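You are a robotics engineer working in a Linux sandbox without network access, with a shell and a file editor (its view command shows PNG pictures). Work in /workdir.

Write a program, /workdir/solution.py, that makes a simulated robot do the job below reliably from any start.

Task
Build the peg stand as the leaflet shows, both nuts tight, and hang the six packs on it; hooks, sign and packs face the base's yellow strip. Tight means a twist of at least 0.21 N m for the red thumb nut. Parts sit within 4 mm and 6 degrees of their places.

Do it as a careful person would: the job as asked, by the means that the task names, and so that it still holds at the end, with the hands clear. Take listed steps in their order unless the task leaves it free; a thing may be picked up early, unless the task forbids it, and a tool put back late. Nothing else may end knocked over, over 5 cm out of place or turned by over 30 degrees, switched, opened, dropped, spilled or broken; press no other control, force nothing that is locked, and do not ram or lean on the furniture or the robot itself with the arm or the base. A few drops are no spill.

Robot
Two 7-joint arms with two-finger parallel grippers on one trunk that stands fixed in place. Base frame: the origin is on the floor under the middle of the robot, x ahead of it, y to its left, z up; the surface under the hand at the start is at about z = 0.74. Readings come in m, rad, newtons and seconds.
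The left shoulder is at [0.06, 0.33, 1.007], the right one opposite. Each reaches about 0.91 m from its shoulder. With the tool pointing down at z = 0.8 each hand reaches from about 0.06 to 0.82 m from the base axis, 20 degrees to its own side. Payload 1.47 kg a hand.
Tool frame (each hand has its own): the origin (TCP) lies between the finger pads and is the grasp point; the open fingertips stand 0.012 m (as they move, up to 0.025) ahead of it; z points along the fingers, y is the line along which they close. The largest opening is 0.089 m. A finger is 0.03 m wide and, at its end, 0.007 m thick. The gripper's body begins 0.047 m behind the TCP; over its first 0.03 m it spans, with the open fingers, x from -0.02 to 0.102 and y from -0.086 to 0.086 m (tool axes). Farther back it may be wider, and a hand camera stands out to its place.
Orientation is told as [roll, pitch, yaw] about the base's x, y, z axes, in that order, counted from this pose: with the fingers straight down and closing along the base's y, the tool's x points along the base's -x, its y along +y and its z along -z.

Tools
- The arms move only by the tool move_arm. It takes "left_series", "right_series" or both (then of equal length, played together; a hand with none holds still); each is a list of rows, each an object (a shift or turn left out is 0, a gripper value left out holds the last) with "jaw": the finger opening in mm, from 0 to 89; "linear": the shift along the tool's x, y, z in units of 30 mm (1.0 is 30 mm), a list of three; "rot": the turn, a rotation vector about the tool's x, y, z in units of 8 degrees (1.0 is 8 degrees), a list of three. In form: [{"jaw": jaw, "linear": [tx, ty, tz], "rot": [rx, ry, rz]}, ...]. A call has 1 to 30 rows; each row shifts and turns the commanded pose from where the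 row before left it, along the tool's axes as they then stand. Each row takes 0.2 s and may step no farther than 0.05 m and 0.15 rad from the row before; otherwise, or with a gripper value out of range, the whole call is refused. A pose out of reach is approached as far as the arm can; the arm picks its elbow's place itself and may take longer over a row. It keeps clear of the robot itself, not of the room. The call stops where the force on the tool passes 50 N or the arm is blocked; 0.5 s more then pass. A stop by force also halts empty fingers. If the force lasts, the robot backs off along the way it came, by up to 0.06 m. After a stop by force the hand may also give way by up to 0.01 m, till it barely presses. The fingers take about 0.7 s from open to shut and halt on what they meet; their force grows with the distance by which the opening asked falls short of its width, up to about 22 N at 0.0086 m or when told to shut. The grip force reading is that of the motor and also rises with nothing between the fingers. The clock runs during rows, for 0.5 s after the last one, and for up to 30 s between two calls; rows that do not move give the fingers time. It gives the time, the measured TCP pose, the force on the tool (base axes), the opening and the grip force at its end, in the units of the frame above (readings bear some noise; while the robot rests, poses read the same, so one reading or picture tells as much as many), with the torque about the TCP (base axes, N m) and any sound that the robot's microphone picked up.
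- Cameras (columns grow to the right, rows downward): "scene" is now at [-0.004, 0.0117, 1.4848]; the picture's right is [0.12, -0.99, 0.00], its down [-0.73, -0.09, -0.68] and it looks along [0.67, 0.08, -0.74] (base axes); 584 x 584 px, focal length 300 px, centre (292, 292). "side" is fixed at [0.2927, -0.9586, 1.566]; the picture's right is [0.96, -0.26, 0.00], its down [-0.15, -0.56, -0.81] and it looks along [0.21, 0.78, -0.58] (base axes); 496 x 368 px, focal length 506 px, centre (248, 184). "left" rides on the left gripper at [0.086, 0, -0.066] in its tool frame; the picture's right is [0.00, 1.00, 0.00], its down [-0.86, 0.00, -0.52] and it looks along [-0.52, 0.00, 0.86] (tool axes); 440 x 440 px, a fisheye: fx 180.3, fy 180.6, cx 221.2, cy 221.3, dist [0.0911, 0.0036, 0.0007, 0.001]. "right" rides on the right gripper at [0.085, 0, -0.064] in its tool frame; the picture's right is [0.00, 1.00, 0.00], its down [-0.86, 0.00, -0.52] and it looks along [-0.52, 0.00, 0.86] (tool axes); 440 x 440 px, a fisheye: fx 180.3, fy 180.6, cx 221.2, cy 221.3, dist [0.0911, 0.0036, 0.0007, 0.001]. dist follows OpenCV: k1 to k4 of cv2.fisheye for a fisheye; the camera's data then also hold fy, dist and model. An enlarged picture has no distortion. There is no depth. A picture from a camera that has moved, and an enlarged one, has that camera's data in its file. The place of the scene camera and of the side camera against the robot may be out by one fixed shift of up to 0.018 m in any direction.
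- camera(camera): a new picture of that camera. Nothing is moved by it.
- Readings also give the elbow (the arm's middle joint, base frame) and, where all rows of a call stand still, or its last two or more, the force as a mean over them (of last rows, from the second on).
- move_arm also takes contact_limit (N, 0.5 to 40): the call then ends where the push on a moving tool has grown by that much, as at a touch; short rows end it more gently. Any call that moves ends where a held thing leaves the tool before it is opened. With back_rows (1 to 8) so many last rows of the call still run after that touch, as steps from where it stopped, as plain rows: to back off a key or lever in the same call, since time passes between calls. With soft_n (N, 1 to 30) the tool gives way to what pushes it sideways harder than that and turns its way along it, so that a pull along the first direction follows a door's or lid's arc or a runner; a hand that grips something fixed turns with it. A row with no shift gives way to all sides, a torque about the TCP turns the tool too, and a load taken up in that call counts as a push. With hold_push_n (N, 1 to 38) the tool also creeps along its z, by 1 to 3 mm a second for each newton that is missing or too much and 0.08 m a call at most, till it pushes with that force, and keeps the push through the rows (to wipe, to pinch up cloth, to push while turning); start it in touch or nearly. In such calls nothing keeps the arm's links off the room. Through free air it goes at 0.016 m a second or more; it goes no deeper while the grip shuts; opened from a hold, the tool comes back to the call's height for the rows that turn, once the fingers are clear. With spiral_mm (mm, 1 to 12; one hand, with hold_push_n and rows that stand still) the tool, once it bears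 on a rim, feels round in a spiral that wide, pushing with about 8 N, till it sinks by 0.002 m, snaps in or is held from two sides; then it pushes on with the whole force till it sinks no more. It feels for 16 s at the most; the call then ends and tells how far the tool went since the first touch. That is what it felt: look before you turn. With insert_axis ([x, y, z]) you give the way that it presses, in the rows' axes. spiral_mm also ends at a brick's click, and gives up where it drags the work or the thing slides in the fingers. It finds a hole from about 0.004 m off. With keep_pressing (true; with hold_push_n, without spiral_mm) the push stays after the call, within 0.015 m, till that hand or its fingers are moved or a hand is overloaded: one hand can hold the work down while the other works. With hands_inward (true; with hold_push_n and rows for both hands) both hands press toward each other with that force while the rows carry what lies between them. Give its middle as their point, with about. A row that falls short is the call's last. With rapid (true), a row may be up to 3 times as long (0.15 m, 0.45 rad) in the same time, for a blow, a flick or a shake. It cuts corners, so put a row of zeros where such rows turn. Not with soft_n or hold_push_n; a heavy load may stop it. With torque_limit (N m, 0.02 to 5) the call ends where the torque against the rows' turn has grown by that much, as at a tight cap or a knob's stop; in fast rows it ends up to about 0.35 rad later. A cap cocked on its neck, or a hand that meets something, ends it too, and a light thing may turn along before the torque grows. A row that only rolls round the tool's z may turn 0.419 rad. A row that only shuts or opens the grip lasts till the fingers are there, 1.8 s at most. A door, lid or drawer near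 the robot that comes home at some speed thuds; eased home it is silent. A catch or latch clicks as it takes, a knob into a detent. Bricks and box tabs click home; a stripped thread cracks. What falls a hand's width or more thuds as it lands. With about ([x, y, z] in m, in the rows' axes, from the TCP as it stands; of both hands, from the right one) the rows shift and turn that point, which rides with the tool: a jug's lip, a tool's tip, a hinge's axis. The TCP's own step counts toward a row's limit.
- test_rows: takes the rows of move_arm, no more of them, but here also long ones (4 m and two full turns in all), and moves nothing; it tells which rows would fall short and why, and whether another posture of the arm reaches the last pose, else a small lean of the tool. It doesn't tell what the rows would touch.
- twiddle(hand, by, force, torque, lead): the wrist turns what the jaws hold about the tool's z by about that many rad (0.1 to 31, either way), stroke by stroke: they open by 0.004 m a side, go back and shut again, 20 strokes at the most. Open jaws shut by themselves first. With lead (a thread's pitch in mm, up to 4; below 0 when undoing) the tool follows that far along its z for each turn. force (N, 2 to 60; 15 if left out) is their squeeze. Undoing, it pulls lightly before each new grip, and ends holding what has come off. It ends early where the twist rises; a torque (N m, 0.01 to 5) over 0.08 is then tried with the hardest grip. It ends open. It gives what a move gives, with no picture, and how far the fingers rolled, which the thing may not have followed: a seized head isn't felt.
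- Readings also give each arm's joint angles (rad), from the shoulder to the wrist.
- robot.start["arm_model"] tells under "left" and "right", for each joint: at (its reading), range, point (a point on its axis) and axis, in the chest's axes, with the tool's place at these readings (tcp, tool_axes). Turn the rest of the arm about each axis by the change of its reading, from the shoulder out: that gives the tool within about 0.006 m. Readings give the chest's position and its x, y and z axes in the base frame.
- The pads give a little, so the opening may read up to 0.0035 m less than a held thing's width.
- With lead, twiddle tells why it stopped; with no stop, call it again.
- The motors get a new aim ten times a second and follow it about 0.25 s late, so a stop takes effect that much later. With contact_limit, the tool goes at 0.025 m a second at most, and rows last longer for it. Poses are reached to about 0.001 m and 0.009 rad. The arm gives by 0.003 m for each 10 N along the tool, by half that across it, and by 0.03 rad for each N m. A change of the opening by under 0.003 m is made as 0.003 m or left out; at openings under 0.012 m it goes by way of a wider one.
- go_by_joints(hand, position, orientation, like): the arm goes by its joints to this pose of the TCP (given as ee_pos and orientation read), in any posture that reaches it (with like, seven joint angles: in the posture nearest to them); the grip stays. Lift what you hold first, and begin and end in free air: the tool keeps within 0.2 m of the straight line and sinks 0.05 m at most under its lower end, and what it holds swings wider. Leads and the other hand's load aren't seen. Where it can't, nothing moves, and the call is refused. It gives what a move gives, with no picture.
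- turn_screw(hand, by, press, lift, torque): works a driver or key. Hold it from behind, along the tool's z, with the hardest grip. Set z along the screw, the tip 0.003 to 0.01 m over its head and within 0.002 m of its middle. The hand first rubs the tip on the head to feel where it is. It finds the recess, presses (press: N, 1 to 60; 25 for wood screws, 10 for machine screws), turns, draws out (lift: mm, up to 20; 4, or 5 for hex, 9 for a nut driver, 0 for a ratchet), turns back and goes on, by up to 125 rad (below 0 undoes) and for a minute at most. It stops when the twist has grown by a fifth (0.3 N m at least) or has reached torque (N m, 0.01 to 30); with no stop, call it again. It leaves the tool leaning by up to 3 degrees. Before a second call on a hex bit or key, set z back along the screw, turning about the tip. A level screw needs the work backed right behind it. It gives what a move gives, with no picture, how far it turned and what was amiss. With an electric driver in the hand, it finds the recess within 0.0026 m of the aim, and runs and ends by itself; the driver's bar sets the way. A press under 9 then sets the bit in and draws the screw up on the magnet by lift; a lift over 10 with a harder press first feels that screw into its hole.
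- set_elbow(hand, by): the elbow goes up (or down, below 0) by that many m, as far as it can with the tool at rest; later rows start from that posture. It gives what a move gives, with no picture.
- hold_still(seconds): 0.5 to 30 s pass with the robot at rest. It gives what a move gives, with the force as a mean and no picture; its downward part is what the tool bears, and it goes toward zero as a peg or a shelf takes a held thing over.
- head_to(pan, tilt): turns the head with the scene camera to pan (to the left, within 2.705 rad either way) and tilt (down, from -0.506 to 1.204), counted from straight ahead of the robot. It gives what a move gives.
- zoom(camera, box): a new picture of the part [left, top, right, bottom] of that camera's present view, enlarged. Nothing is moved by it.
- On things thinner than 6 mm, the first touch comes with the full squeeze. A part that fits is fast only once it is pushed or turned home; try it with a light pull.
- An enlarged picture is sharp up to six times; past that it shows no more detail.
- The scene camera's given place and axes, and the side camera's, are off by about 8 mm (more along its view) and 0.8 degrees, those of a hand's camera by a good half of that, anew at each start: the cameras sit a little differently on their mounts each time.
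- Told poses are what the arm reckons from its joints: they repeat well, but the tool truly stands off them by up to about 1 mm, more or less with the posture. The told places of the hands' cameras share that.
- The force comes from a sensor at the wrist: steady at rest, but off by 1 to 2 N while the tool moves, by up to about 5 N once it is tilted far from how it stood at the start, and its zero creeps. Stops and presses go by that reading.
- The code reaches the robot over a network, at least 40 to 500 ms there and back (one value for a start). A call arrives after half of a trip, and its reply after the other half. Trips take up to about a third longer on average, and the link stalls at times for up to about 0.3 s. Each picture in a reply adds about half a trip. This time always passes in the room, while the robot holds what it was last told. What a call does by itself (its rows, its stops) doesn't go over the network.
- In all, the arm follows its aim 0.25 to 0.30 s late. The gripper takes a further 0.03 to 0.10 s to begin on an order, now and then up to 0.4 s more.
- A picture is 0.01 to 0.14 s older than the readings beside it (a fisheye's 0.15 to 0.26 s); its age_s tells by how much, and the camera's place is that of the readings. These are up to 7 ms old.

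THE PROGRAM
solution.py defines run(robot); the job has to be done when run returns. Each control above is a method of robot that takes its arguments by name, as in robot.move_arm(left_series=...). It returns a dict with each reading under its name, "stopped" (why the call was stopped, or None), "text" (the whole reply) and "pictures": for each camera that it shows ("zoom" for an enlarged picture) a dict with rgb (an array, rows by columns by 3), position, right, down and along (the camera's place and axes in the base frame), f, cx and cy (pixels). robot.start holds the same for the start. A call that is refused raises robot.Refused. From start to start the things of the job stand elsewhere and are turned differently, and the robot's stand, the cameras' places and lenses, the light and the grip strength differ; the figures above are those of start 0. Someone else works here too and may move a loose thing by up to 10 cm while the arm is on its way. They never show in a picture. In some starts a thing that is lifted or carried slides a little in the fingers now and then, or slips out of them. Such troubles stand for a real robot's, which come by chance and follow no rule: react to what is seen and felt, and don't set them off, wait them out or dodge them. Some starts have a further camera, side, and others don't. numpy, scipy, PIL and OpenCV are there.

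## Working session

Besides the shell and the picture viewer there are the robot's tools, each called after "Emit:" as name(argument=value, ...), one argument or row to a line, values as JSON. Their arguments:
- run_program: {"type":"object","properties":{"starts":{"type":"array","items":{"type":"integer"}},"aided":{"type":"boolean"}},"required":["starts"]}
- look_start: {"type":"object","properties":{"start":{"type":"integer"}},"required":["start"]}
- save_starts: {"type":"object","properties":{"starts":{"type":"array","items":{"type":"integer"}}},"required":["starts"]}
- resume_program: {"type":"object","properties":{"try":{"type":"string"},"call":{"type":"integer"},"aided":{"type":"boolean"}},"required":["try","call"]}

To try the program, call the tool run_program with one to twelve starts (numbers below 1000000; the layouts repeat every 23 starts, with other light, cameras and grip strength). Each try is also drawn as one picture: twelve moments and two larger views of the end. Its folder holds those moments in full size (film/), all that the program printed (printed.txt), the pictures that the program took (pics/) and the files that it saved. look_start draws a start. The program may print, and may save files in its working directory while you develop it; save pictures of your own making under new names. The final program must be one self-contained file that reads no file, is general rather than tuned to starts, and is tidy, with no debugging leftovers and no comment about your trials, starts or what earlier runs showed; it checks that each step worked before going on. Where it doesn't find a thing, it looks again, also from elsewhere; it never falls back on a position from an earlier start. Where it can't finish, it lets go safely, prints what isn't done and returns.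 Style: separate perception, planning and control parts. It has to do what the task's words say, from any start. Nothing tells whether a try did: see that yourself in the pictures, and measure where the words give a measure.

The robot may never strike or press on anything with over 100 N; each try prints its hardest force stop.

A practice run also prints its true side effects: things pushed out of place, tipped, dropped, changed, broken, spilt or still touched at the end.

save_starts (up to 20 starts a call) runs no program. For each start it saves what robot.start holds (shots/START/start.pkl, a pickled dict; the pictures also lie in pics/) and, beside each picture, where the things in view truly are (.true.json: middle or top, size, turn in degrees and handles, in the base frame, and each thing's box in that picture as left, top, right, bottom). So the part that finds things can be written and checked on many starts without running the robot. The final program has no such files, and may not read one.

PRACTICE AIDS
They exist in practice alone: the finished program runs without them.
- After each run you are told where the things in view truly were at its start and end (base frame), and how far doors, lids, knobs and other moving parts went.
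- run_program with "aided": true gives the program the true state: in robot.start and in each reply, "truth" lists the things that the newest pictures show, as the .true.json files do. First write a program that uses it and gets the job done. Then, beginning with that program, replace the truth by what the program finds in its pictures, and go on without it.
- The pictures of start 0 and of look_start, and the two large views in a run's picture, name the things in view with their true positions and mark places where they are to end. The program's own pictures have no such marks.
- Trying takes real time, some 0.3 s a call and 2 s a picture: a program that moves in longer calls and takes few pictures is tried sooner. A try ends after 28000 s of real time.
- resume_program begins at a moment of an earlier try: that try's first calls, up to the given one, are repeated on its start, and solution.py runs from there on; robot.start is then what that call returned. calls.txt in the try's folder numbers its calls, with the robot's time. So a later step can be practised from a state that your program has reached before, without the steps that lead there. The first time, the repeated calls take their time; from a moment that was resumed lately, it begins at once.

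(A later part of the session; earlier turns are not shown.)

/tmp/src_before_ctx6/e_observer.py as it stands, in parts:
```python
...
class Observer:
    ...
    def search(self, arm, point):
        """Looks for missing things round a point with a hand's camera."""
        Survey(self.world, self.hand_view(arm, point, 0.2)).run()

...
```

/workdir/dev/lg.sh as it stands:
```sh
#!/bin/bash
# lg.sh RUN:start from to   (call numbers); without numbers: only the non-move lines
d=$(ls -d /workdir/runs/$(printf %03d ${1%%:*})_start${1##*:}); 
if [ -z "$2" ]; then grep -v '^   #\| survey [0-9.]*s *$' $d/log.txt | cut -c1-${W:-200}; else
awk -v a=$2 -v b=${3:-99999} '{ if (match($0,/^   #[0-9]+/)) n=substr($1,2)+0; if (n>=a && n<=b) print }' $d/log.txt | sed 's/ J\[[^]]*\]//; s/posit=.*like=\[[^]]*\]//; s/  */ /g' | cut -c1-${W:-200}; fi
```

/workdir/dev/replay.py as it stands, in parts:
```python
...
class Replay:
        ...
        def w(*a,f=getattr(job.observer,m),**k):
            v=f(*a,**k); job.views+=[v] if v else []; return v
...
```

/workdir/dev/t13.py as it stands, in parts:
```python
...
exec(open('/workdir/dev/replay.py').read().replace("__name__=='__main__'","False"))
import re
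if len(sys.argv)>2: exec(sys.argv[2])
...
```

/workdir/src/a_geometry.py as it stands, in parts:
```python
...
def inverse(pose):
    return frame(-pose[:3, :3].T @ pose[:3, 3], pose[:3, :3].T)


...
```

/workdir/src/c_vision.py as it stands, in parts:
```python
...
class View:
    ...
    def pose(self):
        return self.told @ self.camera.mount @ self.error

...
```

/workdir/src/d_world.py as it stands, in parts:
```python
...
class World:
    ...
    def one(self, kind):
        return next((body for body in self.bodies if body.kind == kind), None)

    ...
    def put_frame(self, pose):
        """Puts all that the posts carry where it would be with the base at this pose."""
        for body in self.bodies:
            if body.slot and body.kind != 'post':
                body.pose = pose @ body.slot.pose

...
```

```bash
cd /workdir; sed -i 's/^import re$/import re,os/' dev/t13.py; time python3 dev/t13.py "27"
```

```text
27:346 0633 rear green base [-0.7 -0.4] bar before [-1.6 -1.4] after [-1.7 -1.8] hook [-0.8 -0.7 -1.1] pack [ 0.1  1.6 -0.8] rel [-0.8 -2.3 -0.3]
27:346 0690 rear pink  base [-0.7 -0.4] bar before [-1.7 -1.8] after [-1.  -1.6] hook [-1.1 -1.2  0.1] pack [0.3 1.6 0.6] rel [-1.3 -2.7 -0.5]
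27:346 0827 rear blue  base [-0.7 -0.4] bar before [-1.  -1.6] after [-0.8 -1.3] hook [-0.7 -0.8 -0.2] pack [-0.2  1.7  0.1] rel [-0.5 -2.5 -0.2]
27:346 0858 front gree base [-0.7 -0.4] bar before [-0.8 -1.3] after [-2.2 -1.5] hook [-1.1 -0.3 -0.5] pack [-0.5  0.5 -0.8] rel [-0.6 -0.8  0.4]
27:346 0889 front pink base [-0.7 -0.4] bar before [-2.2 -1.5] after [-1.2 -0.4] hook [-0.9  0.9 -0.5] pack [-0.3 -0.2 -0. ] rel [-0.6  1.1 -0.4]
27:346 0988 front blue base [-0.7 -0.4] bar before [-1.2 -0.4] after [-1.4 -1.7] hook [-0.4 -1.1 -0.3] pack [ 0.2  3.1 -0.9] rel [-0.6 -4.2  0.6]
27:360 0614 rear green base [-0.8  0.5] bar before [-1.   1.4] after [-0.6 -3.1] hook [ 0.3 -2.1 -0.8] pack [-0.4  1.5 -0.6] rel [ 0.7 -3.6 -0.2]
27:360 0641 rear pink  base [-0.8  0.5] bar before [-0.6 -3.1] after [-0.4 -2.9] hook [ 0.6 -2.2 -0.3] pack [-0.9  1.  -0. ] rel [ 1.5 -3.2 -0.3]
27:360 0672 rear blue  base [-0.8  0.5] bar before [-0.4 -2.9] after [-0.2 -0.1] hook [ 0.9 -0.9 -0.5] pack [0.  1.4 0.1] rel [ 0.9 -2.3 -0.6]
27:360 0701 front gree base [-0.8  0.5] bar before [-0.2 -0.1] after [-1.  1.] hook [ 0.2  2.8 -0.6] pack [-0.8  0.6  0.2] rel [ 0.9  2.2 -0.8]
27:360 0732 front pink base [-0.8  0.5] bar before [-1.  1.] after [-1.2  1.1] hook [-0.2  1.9 -0.4] pack [-0.8 -0.1  0.8] rel [ 0.7  2.  -1.1]
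27:360 0764 front blue base [-0.8  0.5] bar before [-1.2  1.1] after [-0.9 -0.1] hook [ 0.5 -0.8 -0.2] pack [0.2 0.1 0.7] rel [ 0.4 -0.9 -0.9]
27:364 0411 rear green base [ 1.  -0.5] bar before [ 0.1 -0.8] after [ 0.2 -0.8] hook [ 0.9  0.6 -0.2] pack [ 0.  -0.8  1.9] rel [ 0.9  1.4 -2. ]
27:364 0443 rear pink  base [ 1.  -0.5] bar before [ 0.2 -0.8] after [ 0.1 -3.7] hook [ 1.1 -2.9 -0.2] pack [-1.3  1.1  0.5] rel [ 2.4 -4.  -0.7]
27:364 0475 rear blue  base [ 1.  -0.5] bar before [ 0.1 -3.7] after [-0.1 -2.5] hook [ 0.9 -1.4 -0.2] pack [1.1 0.8 0.5] rel [-0.2 -2.2 -0.8]
27:364 0512 front gree base [ 1.  -0.5] bar before [-0.1 -2.5] after [-0.8 -5.2] hook [ 0.3 -5.7 -0.5] pack [0.9 2.1 0.1] rel [-0.6 -7.8 -0.6]
27:364 0549 front pink base [ 1.  -0.5] bar before [-0.8 -5.2] after [-2.2 -5.8] hook [-0.5 -5.  -0.4] pack [ 0.4 -0.8  0.8] rel [-0.9 -4.2 -1.1]
27:364 0579 front blue base [ 1.  -0.5] bar before [-2.2 -5.8] after [ 0.4 -0.6] hook [ 0.4  1.9 -1. ] pack [0.7 1.  0. ] rel [-0.3  0.9 -1. ]
27:365 0404 rear green base [ 0.7 -0.5] bar before [1.6 0.3] after [1.7 3.5] hook [ 1.   6.7 -1. ] pack [-0.6 -0.3  0.3] rel [ 1.6  7.  -1.3]
27:365 0438 rear pink  base [ 0.7 -0.5] bar before [1.7 3.5] after [ 1.7 -2.6] hook [ 1.7 -2.3  0.1] pack [-0.3  1.9 -0. ] rel [ 2.  -4.3  0.1]
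27:365 0470 rear blue  base [ 0.7 -0.5] bar before [ 1.7 -2.6] after [ 1.3 -0.9] hook [ 1.3 -1.3 -0.4] pack [ 0.1  0.7 -0.2] rel [ 1.2 -2.  -0.2]
27:365 0499 front gree base [ 0.7 -0.5] bar before [ 1.3 -0.9] after [ 1.6 -0.7] hook [-0.3  1.1 -0.9] pack [ 0.6 -0.2  1. ] rel [-0.9  1.3 -1.9]
27:365 0529 front pink base [ 0.7 -0.5] bar before [ 1.6 -0.7] after [ 0.8 -2.3] hook [ 1.2 -0.9 -0.3] pack [-0.4  2.3  0.6] rel [ 1.6 -3.2 -0.9]
27:365 0557 front blue base [ 0.7 -0.5] bar before [ 0.8 -1.3] after [ 0.7 -0.8] hook [ 0.8 -2.6 -0.3] pack [-0.5  0.6 -0.2] rel [ 1.3 -3.2 -0.1]
27:366 0595 rear green base [0.6 0.1] bar before [0.3 1.1] after [0.2 1.2] hook [0.1 0.8 0. ] pack [ 0.2  0.5 -0.1] rel [-0.2  0.3  0.1]
27:366 0627 rear pink  base [0.6 0.1] bar before [0.2 1.2] after [ 0.1 -0. ] hook [1.2 0.3 0.4] pack [-0.4  1.3 -0.5] rel [ 1.6 -1.   0.9]
27:366 0658 rear blue  base [0.6 0.1] bar before [ 0.1 -0. ] after [ 0.4 -0.2] hook [ 0.9 -0.2  0. ] pack [-0.5 -0.2  1.2] rel [ 1.4 -0.  -1.2]
27:366 0712 front gree base [0.6 0.1] bar before [ 0.4 -0.2] after [-2.4  4.7] hook [-3.8  6.1 -0.6] pack [-0.6  1.1 -0.1] rel [-3.2  5.  -0.5]
27:366 0742 front pink base [0.6 0.1] bar before [-2.4  4.7] after [0.2 1.4] hook [-0.4  1.9 -0.9] pack [-0.1  2.1 -0.9] rel [-0.3 -0.2 -0. ]
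27:366 0771 front blue base [0.6 0.1] bar before [0.2 1.4] after [0.1 0.9] hook [-0.5  1.8 -0.9] pack [-0.3  0.5 -0. ] rel [-0.1  1.3 -0.9]
27:367 0527 rear green base [0.4 0.9] bar before [0.2 0.7] after [-1.6  3.3] hook [-1.3  5.5 -0.3] pack [-1.   2.1  0.5] rel [-0.3  3.4 -0.8]
27:367 0564 rear pink  base [0.4 0.9] bar before [-1.6  3.3] after [-0.8 -2.2] hook [-1.1 -1.9 -0.3] pack [-0.9  1.7 -0.4] rel [-0.3 -3.6  0.1]
27:367 0597 rear blue  base [0.4 0.9] bar before [-0.8 -2.2] after [-0.8 -0.9] hook [-0.1 -0.6 -0.1] pack [ 0.  -0.2  0.9] rel [-0.1 -0.3 -1. ]
27:367 0630 front gree base [0.4 0.9] bar before [-0.8  0.1] after [0.3 1.9] hook [-1.1  2.  -0.2] pack [-1.1  1.5 -0.1] rel [-0.   0.5 -0.1]
27:367 0663 front pink base [0.4 0.9] bar before [0.3 1.9] after [-0.3  2.1] hook [-0.5  2.6 -0.2] pack [-0.7  1.1  0.5] rel [ 0.2  1.5 -0.7]
27:367 0698 front blue base [0.4 0.9] bar before [-0.3  2.1] after [-0.3  1.8] hook [-0.7  3.  -0.7] pack [-0.8  3.1 -0.3] rel [ 0.1 -0.1 -0.4]
rms [1.1 2.3 0.  1.1 2.3 0.  1.1 3.  0.8] max [2.4 5.8 0.  2.4 5.8 0.  3.2 7.8 2. ]
real	0m34.281s
user	1m2.315s
sys	0m0.606s
```

```bash
cd /workdir; cat > /tmp/v.py <<'E'
_load=load; _fr={}
def load(a,n):
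    job=_load(a,n); w=job.world
    rel=inverse(w.one('base').pose)@w.one('bar').pose@inverse(w.one('bar').slot.pose)
    rel=_fr.setdefault(a,rel)
    w.put_frame(w.one('base').pose@(rel if os.environ['V']=='1' else np.eye(4)))
    job.observer.measure_frame=lambda v:None
    return job
E
for V in 1 2; do (Q=1 V=$V python3 dev/t13.py "27 26 25" "$(cat /tmp/v.py)" > /tmp/o$V.txt 2>&1 &) ; done; sleep 150; tail -n 3 /tmp/o1.txt /tmp/o2.txt
```

```text
==> /tmp/o1.txt <==
rms [1.2 1.2 0.1 1.2 1.2 0.1 1.1 1.6 1.1] max [2.5 2.4 1.  2.5 2.4 1.  3.8 6.6 4.8]

==> /tmp/o2.txt <==
rms [0.9 1.2 0.1 0.9 1.2 0.1 1.  1.6 1.1] max [2.1 2.4 1.  2.1 2.4 1.  3.4 6.8 4.7]
```

```bash
cd /workdir; V=2 python3 dev/t13.py "27 26 25" "$(cat /tmp/v.py)" > /tmp/o2.txt; python3 - <<'E'
import re,numpy as np
R=[]
for l in open('/tmp/o2.txt'):
    m=re.search(r'rel \[(.*)\]',l)
    if m:
        v=np.array(m.group(1).split(),float); R.append(v)
        if np.abs(v).max()>2.8: print(l.rstrip())
R=np.array(R); print(len(R),R.mean(0),R.std(0))
E
```

```text
27:346 0988 front blue base [-0.7 -0.4] bar before [-0.6 -1.4] after [-0.6 -1.4] hook [-0.5 -0.4 -0.5] pack [ 0.2  3.1 -0.9] rel [-0.7 -3.4  0.4]
26:332 0711 front gree base [-1.1  0.9] bar before [-2.1  1.7] after [-2.1  1.7] hook [-3.5  2.2 -0.9] pack [-0.5  1.4  0.4] rel [-3.   0.8 -1.3]
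25:301 0501 rear blue  base [-0.6  1.1] bar before [-1.1  2.1] after [-1.1  2.1] hook [-1.1  3.3 -0.4] pack [ 0.5 -0.4  1. ] rel [-1.6  3.7 -1.3]
25:301 0738 front gree base [-0.6  1.1] bar before [-2.1 -1. ] after [-2.1 -1. ] hook [-2.4 -0.6 -0.7] pack [-0.2  6.2  1.3] rel [-2.1 -6.8 -1.9]
25:301 1243 front pink base [0.3 2.1] bar before [-1.1  1.1] after [-1.1  1.1] hook [0.5 2.4 0. ] pack [ 3.9  4.6 -4.7] rel [-3.4 -2.2  4.7]
25:301 1375 front blue base [0.3 2.1] bar before [-1.1  2.1] after [-1.1  2.1] hook [-0.4  3.3 -0.1] pack [0.5 0.2 0.2] rel [-1.   3.1 -0.3]
25:307 0433 rear green base [ 0.4 -0.8] bar before [ 0.1 -0.9] after [ 0.1 -0.9] hook [0.6 0.  0.4] pack [-0.6  4.1 -1.2] rel [ 1.2 -4.1  1.7]
25:307 0465 rear pink  base [ 0.4 -0.8] bar before [ 0.1 -0.9] after [ 0.1 -0.9] hook [ 0.3 -0.4 -2.1] pack [-0.1  0.5  1. ] rel [ 0.4 -0.9 -3.2]
97 [-0.13608247  0.04742268 -0.63402062] [0.96422455 1.63392468 0.95116712]
```

```bash
cd /workdir; for V in 1 2; do (Q=1 V=$V python3 dev/t13.py "27" "$(cat /tmp/v.py)" > /tmp/o$V.txt 2>&1 &) ; done; sleep 50; tail -n 3 /tmp/o1.txt /tmp/o2.txt; for s in 346 360 366; do W=170 dev/lg.sh 27:$s | grep -n -i "hook" | head -60; echo; done
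```

```text
==> /tmp/o1.txt <==
rms [1.  1.1 0.  1.  1.1 0.  1.  1.6 0.9] max [1.6 1.7 0.  1.6 1.7 0.  2.7 3.5 2.2]

==> /tmp/o2.txt <==
rms [0.6 1.1 0.  0.6 1.1 0.  0.8 1.6 0.8] max [1.  1.9 0.  1.  1.9 0.  2.7 3.4 2.2]
35:== hook for the green packs  #231 457s cpu 74s
36: HOP left hook [635.1 301.4 783. ] y-90 l0 -> [504.1 -96.7 911. ] y93 l0 slot grip [ 0.   0.  17.1] y0 t0 w26 c0.0 cpu 75
37: o0234 inspect 0.1s   hook e[-0.3 -1.5  0.2] a-1 t1/1
38: o0244 align 1.2s slid[ 0.5 -0.1  0.1]/0  hook e[-0.   1.9 -0.2] a0 t0/1; bar e[ 1.2 -0.4 -0. ] a-1 t0/0
39: o0252 seen_in 0.1s hook for t m0.88 off[-1.7 -0.7  1.5]/1 sits  hook e[-0.  -0.6  1. ] a-0 t1/1
40:== hook for the pink packs  #258 499s cpu 77s
41: HOP left hook [635.2 421.7 783.2] y-90 l1 -> [500.2 -16.4 911. ] y92 l0 slot grip [ 0.   0.  17.1] y0 t0 w26 c0.0 cpu 77
42: o0261 inspect 0.1s   hook e[-0.8 -1.5  0.2] a-1 t1/1
43: o0271 align 1.0s slid[-3.8  0.2  4.9]/1  hook e[-1.4  5.1 -4.5] a-1 t1/0; bar e[ 0.9 -0.4 -0. ] a-0 t0/0
44: o0280 align 1.4s slid[-3.6  0.2  4.9]/1  hook e[-1.7  5.5 -4.7] a-0 t0/1; bar e[ 1.4 -0.8 -0. ] a1 t0/0
45:hook for the pink packs: the hook for the pink packs does not go in
46: MISHAP #314 Mishap('the hook for the pink packs does not go in')
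47: o0325 survey 0.9s  lack ['hook'] 
48: o0327 head_clues 0.1s hook [[694, 35, 737], [318, 580, 740], [301, 520, 740], [269, 455, 740], [237, 403, 740]] lack ['hook'] 
49: o0339 study 5.3s hook at [694.4  35.9 737.7]: True  hook e[-0.1 -1.  -0.4] a-0 t1/0
50:== hook for the pink packs  #341 665s cpu 91s
51: HOP left hook [635.3 361.6 783. ] y-90 l1 -> [501.4 -15.8 911. ] y93 l0 slot grip [ 0.   0.  17.1] y180 t0 w26 c0.0 cpu 91
52: o0345 inspect 0.1s   hook e[ 1.7 -0.9 -0. ] a0 t1/1
53: o0357 align 1.2s slid[0.6 0.1 0.1]/0  hook e[-0.4  1.1  4.3] a-0 t0/0; bar e[ 1.3 -1.5 -0. ] a1 t0/0
54: o0368 align 1.1s slid[ 4.5  0.2 -2.9]/3  hook e[-0.1  4.2  7.2] a0 t3/0; bar e[ 1.3 -1.7 -0. ] a1 t0/0
55:hook for the pink packs: the left hand was stopped
57: o0383 survey 0.8s  lack ['hook'] 
58: o0385 head_clues 0.1s hook [[441, -5, 748], [287, 548, 740], [276, 492, 740], [422, -30, 740], [232, 410, 740]] lack ['hook'] 
59: o0398 study 6.2s hook at [441.   -5.4 748.2]: True  hook e[-0.2  0.7  0.8] a1 t6/0
60:== hook for the pink packs  #400 805s cpu 106s
61: HOP right hook [424.1 -32.8 757.6] y151 l6 -> [499.3 -16.7 911. ] y93 l0 slot grip [ 3.5  0.  16.8] y180 t10 w26 c0.0 cpu 106
62: o0404 inspect 0.1s   hook e[ 1.  -0.   0.8] a1 t4/0
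63: o0416 align 1.2s slid[0.3 0.1 0.1]/0  hook e[-0.6 -0.1  0.7] a-0 t0/4; bar e[ 0.6 -1.6 -0. ] a0 t0/0
64: o0425 seen_in 0.1s hook for t m0.80 off[ 0.4 -0.7  0.7]/1 sits  hook e[0.8 0.1 0.2] a1 t1/2
65:== hook for the blue packs  #432 853s cpu 109s
66: HOP left hook [666.3  56.8 757.2] y30 l1 -> [495.2  63.4 911. ] y92 l0 slot grip [ 0.   0.  17.1] y0 t0 w26 c0.0 cpu 109
67: o0436 inspect 0.1s   hook e[-0.1 -1.1 -0.3] a0 t1/0
68: o0445 align 1.0s slid[ 0.  -0.1 -0. ]/0  hook e[ 0.1 -0.2  0. ] a-0 t0/0; bar e[ 0.2 -1.1 -0. ] a1 t0/0
69: o0454 seen_in 0.1s hook for t m0.89 off[-0.  -1.8  1.2]/1 sits  hook e[ 0.7 -0.7  0.7] a-1 t1/0
102: o0633 align 1.2s slid[-0.1 -0.  -0. ]/0  green e[-1.6 -0.  -0.8] a-0 t0/1; hook e[ 0.7 -0.7 -1.1] a0 t0/2
111: o0690 align 1.3s slid[ 2.6 -0.1  6.4]/3  pink e[-1.6  0.2  0.6] a1 t3/0; hook e[ 1.2 -1.   0.1] a0 t1/2
129: o0827 align 1.6s slid[1.8 0.4 0.1]/3  blue e[-1.6 -0.3  0.1] a0 t3/0; hook e[ 0.9 -0.7 -0.2] a1 t0/1
134: o0858 align 1.4s slid[2.4 0.1 5.2]/2  green e[-0.5 -0.6 -0.8] a-0 t2/1; hook e[ 0.4 -1.1 -0.5] a1 t0/2
139: o0889 align 1.4s slid[-0.   0.1  0. ]/1  pink e[ 0.2 -0.3 -0. ] a0 t1/0; hook e[-0.9 -0.9 -0.5] a1 t0/2
158: o0988 align 1.5s slid[-0.1 -0.2  3.2]/0  blue e[-3.1  0.1 -0.9] a-0 t1/0; hook e[ 1.2 -0.4 -0.3] a1 t1/2

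36:== hook for the green packs  #241 417s cpu 64s
37: HOP left hook [630.3 290.8 782.9] y-91 l0 -> [630.4  94.8 911. ] y-99 l0 slot grip [ 0.   0.  17.1] y0 t0 w26 c0.0 cpu 65
38: o0244 inspect 0.1s   hook e[ 0.3 -0.9  0.3] a-1 t2/1
39: o0256 align 1.1s slid[ 1.2  0.2 -1.6]/1  hook e[ 1.  -0.1  1.3] a-0 t1/1; bar e[-0.2  0.7 -0. ] a-1 t0/0
40: o0267 align 1.2s slid[ 1.4  0.3 -1.7]/1  hook e[ 1.3 -0.3  0.8] a0 t0/1; bar e[  0.5  -0.4 -30. ] a0 t0/5
41: o0275 seen_in 0.2s hook for t m0.87 off[-0.   0.4  2.7]/2 sits  hook e[0.9 0.1 2.2] a-0 t2/0
42:== hook for the pink packs  #281 478s cpu 68s
43: HOP left hook [628.8 230.6 783.1] y-91 l0 -> [617.5  14.6 911. ] y-99 l0 slot grip [ 0.   0.  17.1] y0 t0 w26 c0.0 cpu 68
44: o0284 inspect 0.1s   hook e[ 1.1 -0.3  0.5] a-1 t0/2
45: o0293 align 1.3s slid[ 1.4  0.3 -1.9]/1  hook e[ 0.5 -0.2  2.3] a0 t1/0; bar e[ 0.1  1.  -0. ] a0 t0/0
46: o0304 align 1.4s slid[ 1.3  0.4 -1.8]/1  hook e[0.6 0.1 1.3] a0 t0/0; bar e[ 0.4  1.  -0. ] a-1 t0/0
47:hook for the pink packs: the hook for the pink packs does not go in
48: MISHAP #346 Mishap('the hook for the pink packs does not go in')
49: o0358 survey 0.9s  lack ['hook'] 
50: o0360 head_clues 0.1s hook [[486, 35, 741], [321, 573, 740], [298, 513, 740], [268, 457, 740], [236, 405, 740]] lack ['hook'] 
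51: o0372 study 5.3s hook at [486.3  35.7 741.2]: True  hook e[-0.3  1.9 -0.1] a-1 t2/0
52:== hook for the pink packs  #374 638s cpu 82s
53: HOP left hook [631.  350.8 783.1] y-91 l1 -> [617.4  17.  911. ] y-99 l0 slot grip [ 0.   0.  17.1] y180 t0 w26 c0.0 cpu 82
54: o0378 inspect 0.1s   hook e[0.2 0.8 0.3] a1 t1/1
55: o0387 align 1.3s slid[ 0.1  0.3 -1.7]/1  hook e[0.  0.5 1. ] a0 t0/1; bar e[ 0.2  0.5 -0. ] a-1 t0/0
56: o0395 seen_in 0.1s hook for t m0.81 off[ 0.6 -0.7  3.1]/2 sits  hook e[0.1 0.3 2.6] a-1 t2/1
57:== hook for the blue packs  #401 675s cpu 85s
58: HOP right hook [481.4  65.7 756.9] y-1 l2 -> [605.4 -61.7 911. ] y-99 l0 slot grip [ 0.   0.  17.1] y180 t0 w26 c0.0 cpu 85
59: o0404 inspect 0.1s   hook e[-1.4  0.7 -0. ] a0 t5/0
60: o0415 align 1.2s slid[-0.   0.1 -0. ]/0  hook e[0.9 0.7 0.7] a0 t0/4; bar e[ 0.8  0.6 -0. ] a-0 t0/0
61: o0425 seen_in 0.2s hook for t m0.93 off[-0.2 -1.7  1.8]/1 sits  hook e[0.  1.3 1.3] a-0 t1/1
92: o0614 align 0.8s slid[-0.1  0.1 -0. ]/0  green e[ 1.6  0.2 -0.6] a0 t0/1; hook e[-2.1  0.1 -0.8] a-1 t0/1
97: o0641 align 0.8s slid[-0.1  0.2 -0.1]/0  pink e[ 1.1  0.7 -0. ] a0 t0/0; hook e[-2.3 -0.3 -0.3] a-1 t0/1
102: o0672 align 0.8s slid[-0.1  0.1 -0. ]/0  blue e[ 1.4 -0.2  0.1] a0 t0/0; hook e[-1.  -0.8 -0.5] a-1 t1/2
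107: o0701 align 0.8s slid[-0.1  0.1 -0. ]/0  green e[0.7 0.7 0.2] a-1 t1/1; hook e[ 2.7 -0.6 -0.6] a-1 t1/2
112: o0732 align 0.9s slid[-0.   0.1 -0. ]/0  pink e[0.1 0.8 0.8] a0 t0/0; hook e[ 1.9 -0.1 -0.4] a-0 t1/2
117: o0764 align 0.9s slid[0.  0.1 0. ]/0  blue e[ 0.1 -0.2  0.7] a-0 t0/1; hook e[-0.8 -0.4 -0.2] a-0 t1/2

32:== hook for the green packs  #210 381s cpu 68s
33: HOP left hook [664.  326.6 783.2] y-92 l1 -> [663.4 106.  911. ] y-88 l0 slot grip [ 0.   0.  17.1] y0 t0 w26 c0.0 cpu 68
34: o0213 inspect 0.1s   hook e[-0.  -1.8 -0.1] a-1 t1/1
35: o0223 align 1.3s slid[ 1.9  0.3 -2.1]/1  hook e[0.8 0.2 1.9] a0 t2/1; bar e[ 0.5 -0.2 -0. ] a0 t0/0
36: o0233 seen_in 0.2s hook for t m0.70 off[ 0.2 -1.3  0.7]/5 OFF  hook e[0.7 0.5 0.2] a-0 t5/1
37:== hook for the green packs  #239 432s cpu 71s
38: HOP left hook [662.3 104.3 911.9] y-89 l5 -> [663.7 105.8 911. ] y-88 l0 slot grip [-3.5  0.  16.8] y0 t10 w26 c0.0 cpu 71
39: o0242 inspect 0.1s   hook e[-0.1 -0.7  0.2] a0 t3/1
40: o0254 align 1.2s slid[ 1.3 -0.2 -2.2]/1  hook e[ 0.1 -0.8  1.9] a-0 t2/3; bar e[ 0.7  0.1 -0. ] a-0 t0/0
41: o0262 seen_in 0.1s hook for t m0.78 off[-2.4 -1.4  3.1]/2 OFF  hook e[ 0.2 -0.4  2.6] a-1 t1/2
42:== hook for the green packs  #268 470s cpu 73s
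43: HOP left hook [661.8 107.  914.1] y-89 l1 -> [663.3 105.1 911. ] y-88 l0 slot grip [ 0.   0.  17.1] y0 t0 w26 c0.0 cpu 74
44: o0271 inspect 0.1s   hook e[ 0.  -0.1  2.6] a0 t3/2
45: o0281 align 1.2s slid[0.2 0.1 0.1]/0  hook e[1.  0.5 1.8] a-0 t0/1; bar e[ 1.6  0.1 -0. ] a-0 t0/0
46: o0291 align 1.1s slid[0.4 0.1 0.2]/0  hook e[0.8 0.4 2.4] a1 t0/2; bar e[ 1.   0.2 -0. ] a-0 t0/0
47:hook for the green packs: the hook for the green packs does not go in
48: MISHAP #326 Mishap('the hook for the green packs does not go in')
49: o0337 survey 0.9s  lack ['hook'] 
50: o0339 head_clues 0.1s hook [[481, 152, 742], [489, 149, 740], [326, 577, 740], [314, 518, 740], [844, 135, 742]] lack ['hook'] 
51: o0352 study 5.8s hook at [481.4 152.6 742.6]: True  hook e[ 1.4 -0.2  1. ] a-0 t3/0
52:== hook for the green packs  #354 603s cpu 88s
53: HOP left hook [505.2 150.9 757.9] y-90 l3 -> [663.6 107.2 911. ] y-88 l0 slot grip [ 0.   0.  17.1] y180 t0 w26 c0.0 cpu 88
54: o0358 inspect 0.1s   hook e[2.2 0.5 1.2] a0 t1/0
55: o0370 align 1.2s slid[1.4 0.  0.6]/1  hook e[-0.2 -0.5  1.4] a-0 t1/2; bar e[ 0.6  0.  -0. ] a-0 t0/0
56: o0380 seen_in 0.2s hook for t m0.83 off[-1.1 -0.6  1.4]/1 sits  hook e[0.9 0.1 0.9] a-0 t1/2
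57:== hook for the pink packs  #386 652s cpu 91s
58: HOP left hook [666.7 386.8 782.7] y-93 l1 -> [665.6  27.  911. ] y-88 l0 slot grip [-3.5  0.  16.8] y0 t10 w26 c0.0 cpu 91
59: o0389 inspect 0.1s   hook e[ 0.7 -1.6  0.3] a-2 t2/2
60: o0399 align 1.3s slid[ 0.8  0.2 -1.3]/1  hook e[ 0.  -0.1  1.3] a-1 t1/2; bar e[ 0.3  0.2 -0. ] a-0 t0/0
61: o0407 seen_in 0.2s hook for t m0.64 off[ 0.3 -1.4 -0.7]/2 sits  hook e[ 0.3 -0.  -1.2] a-1 t2/2
62: o0412 survey 0.8s   hook e[5.6 0.6 0.5] a3 t3/1
63:== hook for the blue packs  #414 695s cpu 93s
64: HOP left hook [663.5 267.3 781.7] y-90 l3 -> [667.6 -52.7 911. ] y-88 l0 slot grip [-10.1   0.   14.4] y0 t30 w26 c0.0 cpu 93
65: o0417 inspect 0.1s   hook e[-0.9 -2.6  0.4] a-3 t2/1
66: o0427 align 1.2s slid[ 2.5 -0.1 -2.1]/1  hook e[ 0.5 -0.5  0.5] a-1 t1/3; bar e[-0.1  0.2 -0. ] a-0 t0/0
67: o0437 seen_in 0.2s hook for t m0.80 off[-0.7  0.3  2.8]/1 sits  hook e[0.6 0.1 2.3] a1 t1/1
93: o0595 align 0.7s slid[-0.  0. -0.]/0  green e[ 0.5 -0.2 -0.1] a0 t0/0; hook e[ 0.8 -0.   0. ] a-0 t0/1
98: o0627 align 0.8s slid[-0.2  0.1 -0.1]/0  pink e[ 1.3  0.4 -0.5] a0 t0/1; hook e[ 0.4 -1.2  0.4] a-0 t0/1
103: o0658 align 0.9s slid[0. 0. 0.]/0  blue e[-0.3  0.5  1.2] a-0 t0/0; hook e[-0.2 -0.9  0. ] a-0 t0/1
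112: o0712 align 0.8s slid[-0.1  0.  -0. ]/0  green e[ 1.1  0.6 -0.1] a-0 t0/0; hook e[ 6.   4.  -0.6] a-1 t0/2
117: o0742 align 0.9s slid[-1.5  0.1  1.8]/1  pink e[ 2.1  0.2 -0.9] a-0 t1/0; hook e[ 1.9  0.5 -0.9] a0 t1/2
122: o0771 align 0.9s slid[-0.2  0.1  0. ]/0  blue e[ 0.5  0.3 -0. ] a0 t1/1; hook e[ 1.8  0.5 -0.9] a0 t1/2
```

```bash
cd /workdir; W=170 dev/lg.sh 27:360 241 346; 
```

```text
 #242 419s L 1 jaw42 [ 467.3 564.6 1066.7] y-40 t0 F[-0.3 0.2 -0.1] w40.8 
 #244 422s L 9 [632.2 291.3 823.6] y-91 t0 F[-0.3 0.1 -0.1] w40.8 
 o0244 inspect 0.1s hook e[ 0.3 -0.9 0.3] a-1 t2/1
 #247 423s L 1 [627. 288.9 821. ] y-92 t2 F[-0.2 0.4 -0.5] w40.8 
 #248 425s L 5 conta=6 [627. 287.9 799.1] y-92 t2 F[-0.4 -0.1 -0.2] w40.8 
 #249 426s L 1 conta=6 [627.1 288.6 799.3] y-92 t2 F[-0.3 0. -0.4] w40.8 
 #250 427s L 1 conta=6 [627. 287.8 800. ] y-93 t2 F[-0.1 -0.2 -0.4] w40.8 
 #251 428s L 1 conta=6 [627.5 288.9 800.2] y-92 t2 F[-0.4 -0.1 -0.3] w40.8 
 #252 429s L 1 jaw0 [627.5 288.8 800.3] y-92 t2 F[-0.1 -0.3 -0.2] w26.7 
 #253 430s L 4 [627.7 288.9 834.6] y-92 t2 F[-0.3 0. -0.8] w26.7 
 #255 434s L 16 [631. 93.6 967.1] y-99 t0 F[-0.4 0.1 -0.4] w26.7 
 #256 436s L 3 conta=4 [630.8 95.9 954.3] y-98 t0 F[-0.3 0.2 -0.3] w26.7 
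 o0256 align 1.1s slid[ 1.2 0.2 -1.6]/1 hook e[ 1. -0.1 1.3] a-0 t1/1; bar e[-0.2 0.7 -0. ] a-1 t0/0
 #260 439s L 2 conta=4 [630.2 94.3 946.6] y-98 t1 F[-0.6 0. -0.5] w26.7 
 #261 440s L 1 conta=4 [630.2 93.2 946.6] y-99 t2 F[-0.2 0.3 -0.6] w26.7 
 #262 441s L 4 conta=4 [631.3 93.2 929.2] y-98 t1 F[-0.4 0. 0. ] w26.7 
 #263 442s L 3 conta=4 [630.8 93.1 929.2] y-98 t1 F[-0.4 0.3 0. ] w26.7 row 3: TOUCH 
 #264 444s L 3 conta=8 [631.5 92.7 929.2] y-99 t1 F[-1.8 0.8 6.7] w26.7 
 #265 461s L 6 hold_=10 spira=4 [625.9 91.7 929.1] y-99 t1 F[2.4 0.8 7.2] w26.4 first touch=[-0.0055, -0.0009, -0.0003]
 #266 462s L 4 [624.8 92.8 940.6] y-98 t1 F[ 3.6 -0.6 -2.2] w26.4 
 #267 464s L 6 conta=4 [629.2 92.9 966.6] y-99 t1 F[-0.7 0.1 -2.6] w26.4 
 o0267 align 1.2s slid[ 1.4 0.3 -1.7]/1 hook e[ 1.3 -0.3 0.8] a0 t0/1; bar e[ 0.5 -0.4 -30. ] a0 t0/5
 #271 468s L 5 conta=4 [629.2 92.5 946.3] y-99 t1 F[-0.2 0.1 -1.9] w26.4 
 #272 469s L 4 conta=4 [629.7 92. 930.1] y-99 t1 F[-0.5 -0.1 -0.2] w26.4 
 #273 471s L 4 conta=4 [629.3 91.6 928.7] y-99 t1 F[-0.3 0.4 0.3] w26.4 row 4: TOUCH 
 #274 472s L 1 jaw42 [629.3 91.6 928.7] y-99 t1 F[-0.4 0.2 -0.2] w42.0 
 #275 473s L 3 [628.9 92. 952.5] y-99 t1 F[-0.2 0. -0.4] w42.0 
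 o0275 seen_in 0.2s hook for t m0.87 off[-0. 0.4 2.7]/2 sits hook e[0.9 0.1 2.2] a-0 t2/0
 #279 478s L 18 [ 465.3 563.9 1068.4] y-47 t0 F[-0.3 0.1 -0.2] w42.0 
 o0279 survey 0.8s 
== hook for the pink packs #281 478s cpu 68s
 HOP left hook [628.8 230.6 783.1] y-91 l0 -> [617.5 14.6 911. ] y-99 l0 slot grip [ 0. 0. 17.1] y0 t0 w26 c0.0 cpu 68
 #282 480s L 1 jaw42 [ 465.5 563.7 1067.9] y-47 t0 F[-0.2 0.1 -0.3] w42.0 
 #284 484s L 13 [630.9 230.5 823.3] y-91 t0 F[-0.2 0.1 -0.2] w42.0 
 o0284 inspect 0.1s hook e[ 1.1 -0.3 0.5] a-1 t0/2
 #287 485s L 1 [626.2 229.5 822.3] y-92 t1 F[-0.1 0.2 -0.4] w42.0 
 #288 487s L 5 conta=6 [626.6 228.9 799.8] y-92 t0 F[-0.3 0. -0.1] w42.0 
 #289 488s L 1 jaw0 [626.7 229.1 800. ] y-92 t0 F[-0.5 0.2 -0.2] w26.4 
 #290 490s L 4 [625.9 228.1 834.9] y-92 t0 F[-0.4 0.1 -0.7] w26.4 
 #292 494s L 16 [618.3 14.8 967.8] y-99 t0 F[-0.3 0.2 -0.8] w26.4 
 #293 495s L 3 conta=4 [617.3 14.7 955. ] y-99 t0 F[-0.3 0.2 -0.6] w26.4 
 o0293 align 1.3s slid[ 1.4 0.3 -1.9]/1 hook e[ 0.5 -0.2 2.3] a0 t1/0; bar e[ 0.1 1. -0. ] a0 t0/0
 #297 498s L 2 conta=4 [617.5 14. 945.7] y-99 t1 F[-0.4 -0.1 -0.8] w26.4 
 #298 499s L 1 conta=4 [617.7 13.5 946.7] y-99 t0 F[-0.4 0. -0.7] w26.4 
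 #299 500s L 4 conta=4 [617.7 13.6 928.9] y-99 t1 F[-0.3 0.1 -0.5] w26.4 
 #300 502s L 3 conta=4 [617.7 13.5 928.8] y-99 t1 F[-0.6 -0.2 -0.2] w26.4 row 3: TOUCH 
 #301 503s L 3 conta=8 [618.2 12.9 929.1] y-99 t0 F[-1.4 0.6 4.9] w26.4 
 #302 520s L 6 hold_=10 spira=4 [614.7 14.6 928.9] y-99 t1 F[ 0.4 -0.7 7.7] w26.4 first touch=[-0.0034, 0.0018, -0.0001]
 #303 522s L 4 [614.1 16.5 941.4] y-98 t0 F[ 2.4 -0.1 -1.6] w26.4 
 #304 523s L 5 conta=4 [617.4 13.4 965.1] y-99 t1 F[-0.6 0. -1. ] w26.4 
 o0304 align 1.4s slid[ 1.3 0.4 -1.8]/1 hook e[0.6 0.1 1.3] a0 t0/0; bar e[ 0.4 1. -0. ] a-1 t0/0
 #308 527s L 4 conta=4 [617. 15.6 945.8] y-99 t0 F[-0.4 0.1 -0.7] w26.4 
 #309 528s L 4 conta=4 [616.9 16.5 929.8] y-99 t1 F[-0.1 -0.1 -0.5] w26.4 
 #310 530s L 4 conta=4 [617.3 15.3 928.8] y-99 t0 F[-0.4 0.2 -0.2] w26.4 row 4: TOUCH 
 #311 531s L 3 conta=8 [617.4 15. 928.8] y-99 t0 F[-1.5 0.8 5. ] w26.4 
 #312 533s L 4 [617. 16.1 943.7] y-99 t1 F[-0.3 0.2 -0.6] w26.4 
 #313 534s L 1 conta=4 [618.3 15.9 945.8] y-99 t1 F[-0.3 0. -0.7] w26.4 
 #314 535s L 1 conta=4 [619.3 15.5 947.3] y-99 t0 F[-0.6 0.1 -0.6] w26.4 
 #315 536s L 1 conta=4 [619.5 15.6 946. ] y-99 t0 F[-0.3 0.3 -0.6] w26.4 
 #316 537s L 4 conta=4 [620. 15. 945.] y-99 t1 F[-0.5 0.2 0.2] w26.4 row 3: TOUCH 
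 #317 538s L 1 [619.5 15.6 948. ] y-99 t1 F[-0.5 -0.2 -0.6] w26.4 
 #318 539s L 2 conta=4 [614.3 16.4 946.6] y-99 t1 F[-0.2 0.1 -0.6] w26.4 
 #319 540s L 1 conta=4 [614.4 14.8 946.4] y-99 t1 F[-0.7 -0.1 -0.4] w26.4 
 #320 540s L 1 conta=4 [615.4 16.4 945.9] y-99 t1 F[-0.3 0.1 -0.7] w26.4 
 #321 542s L 4 conta=4 [614.8 15.6 929.2] y-99 t1 F[0. 0.1 0. ] w26.4 
 #322 543s L 3 conta=4 [614.9 15.3 929.1] y-99 t1 F[-0.2 0.1 -0.1] w26.4 row 3: TOUCH 
 #323 545s L 3 conta=8 [615.8 15.2 928.9] y-99 t1 F[-0.2 0.6 5.5] w26.4 
 #324 546s L 4 [614.6 15.9 943. ] y-99 t1 F[ 0. -0.1 -0.7] w26.4 
 #325 547s L 2 conta=4 [618. 18.2 946.4] y-99 t1 F[-0.5 0. -0.7] w26.4 
 #326 549s L 4 conta=4 [617.3 17.2 929.9] y-99 t1 F[-0.6 -0.4 -0.6] w26.4 
 #327 550s L 4 conta=4 [617.8 16.4 928.9] y-99 t1 F[-0.9 -0.4 0.1] w26.4 row 4: TOUCH 
 #328 552s L 3 conta=8 [618. 16.5 928.9] y-99 t1 F[-1.5 -0.4 4.7] w26.4 
 #329 553s L 4 [617.2 17. 943.5] y-99 t1 F[-0.7 0.1 -0.7] w26.4 
 #330 554s L 1 conta=4 [615.9 14.5 946.4] y-98 t1 F[-0.6 0.2 -0.8] w26.4 
 #331 555s L 1 conta=4 [615.8 13.3 946.7] y-99 t1 F[-0.3 0.2 -0.5] w26.4 
 #332 556s L 1 conta=4 [616.1 14.5 946.8] y-98 t1 F[-0.5 0.2 -0.8] w26.4 
 #333 557s L 4 conta=4 [616. 13.6 928.8] y-99 t1 F[0. 0.9 0.2] w26.4 
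 #334 559s L 3 conta=4 [616.5 13.3 928.9] y-99 t1 F[-0.4 0.6 0.4] w26.4 row 3: TOUCH 
 #335 560s L 3 conta=8 [616.4 13.3 928.8] y-99 t1 F[-0.4 0.5 5. ] w26.4 
 #336 561s L 4 [616. 13.5 944.1] y-99 t1 F[-0.4 -0.2 -0.6] w26.4 
 #337 562s L 1 conta=4 [616. 18.1 945.6] y-98 t1 F[-0.2 0.1 -0.7] w26.4 
 #338 563s L 1 conta=4 [615.7 18. 946.9] y-99 t1 F[-0.3 0.1 -0.4] w26.4 
 #339 564s L 1 conta=4 [615.6 16.8 946.5] y-99 t1 F[-0.2 -0.1 -0.7] w26.4 
 #340 566s L 4 conta=4 [615.7 18.2 929.1] y-98 t1 F[-0.3 -0.4 -0.4] w26.4 
 #341 567s L 3 conta=4 [616.2 17.7 928.9] y-98 t1 F[-0.2 -0.3 0.3] w26.4 row 3: TOUCH 
 #342 568s L 3 conta=8 [615.9 17.2 929. ] y-98 t1 F[-0.4 -0.9 5.5] w26.4 
 #343 570s L 4 [615.3 18.3 943.6] y-98 t1 F[-0.3 -0.2 -0.7] w26.4 
 #344 571s L 2 conta=4 [618.4 14.1 946.3] y-99 t1 F[-0.4 0.2 -0.5] w26.4 
 #345 572s L 4 conta=4 [618.2 13.5 944.8] y-99 t1 F[-0.3 0.3 0.2] w26.4 row 2: TOUCH 
 #346 573s L 1 [618.2 13.5 948. ] y-99 t1 F[-0.4 0.1 -0.5] w26.4 
hook for the pink packs: the hook for the pink packs does not go in
 MISHAP #346 Mishap('the hook for the pink packs does not go in')
```

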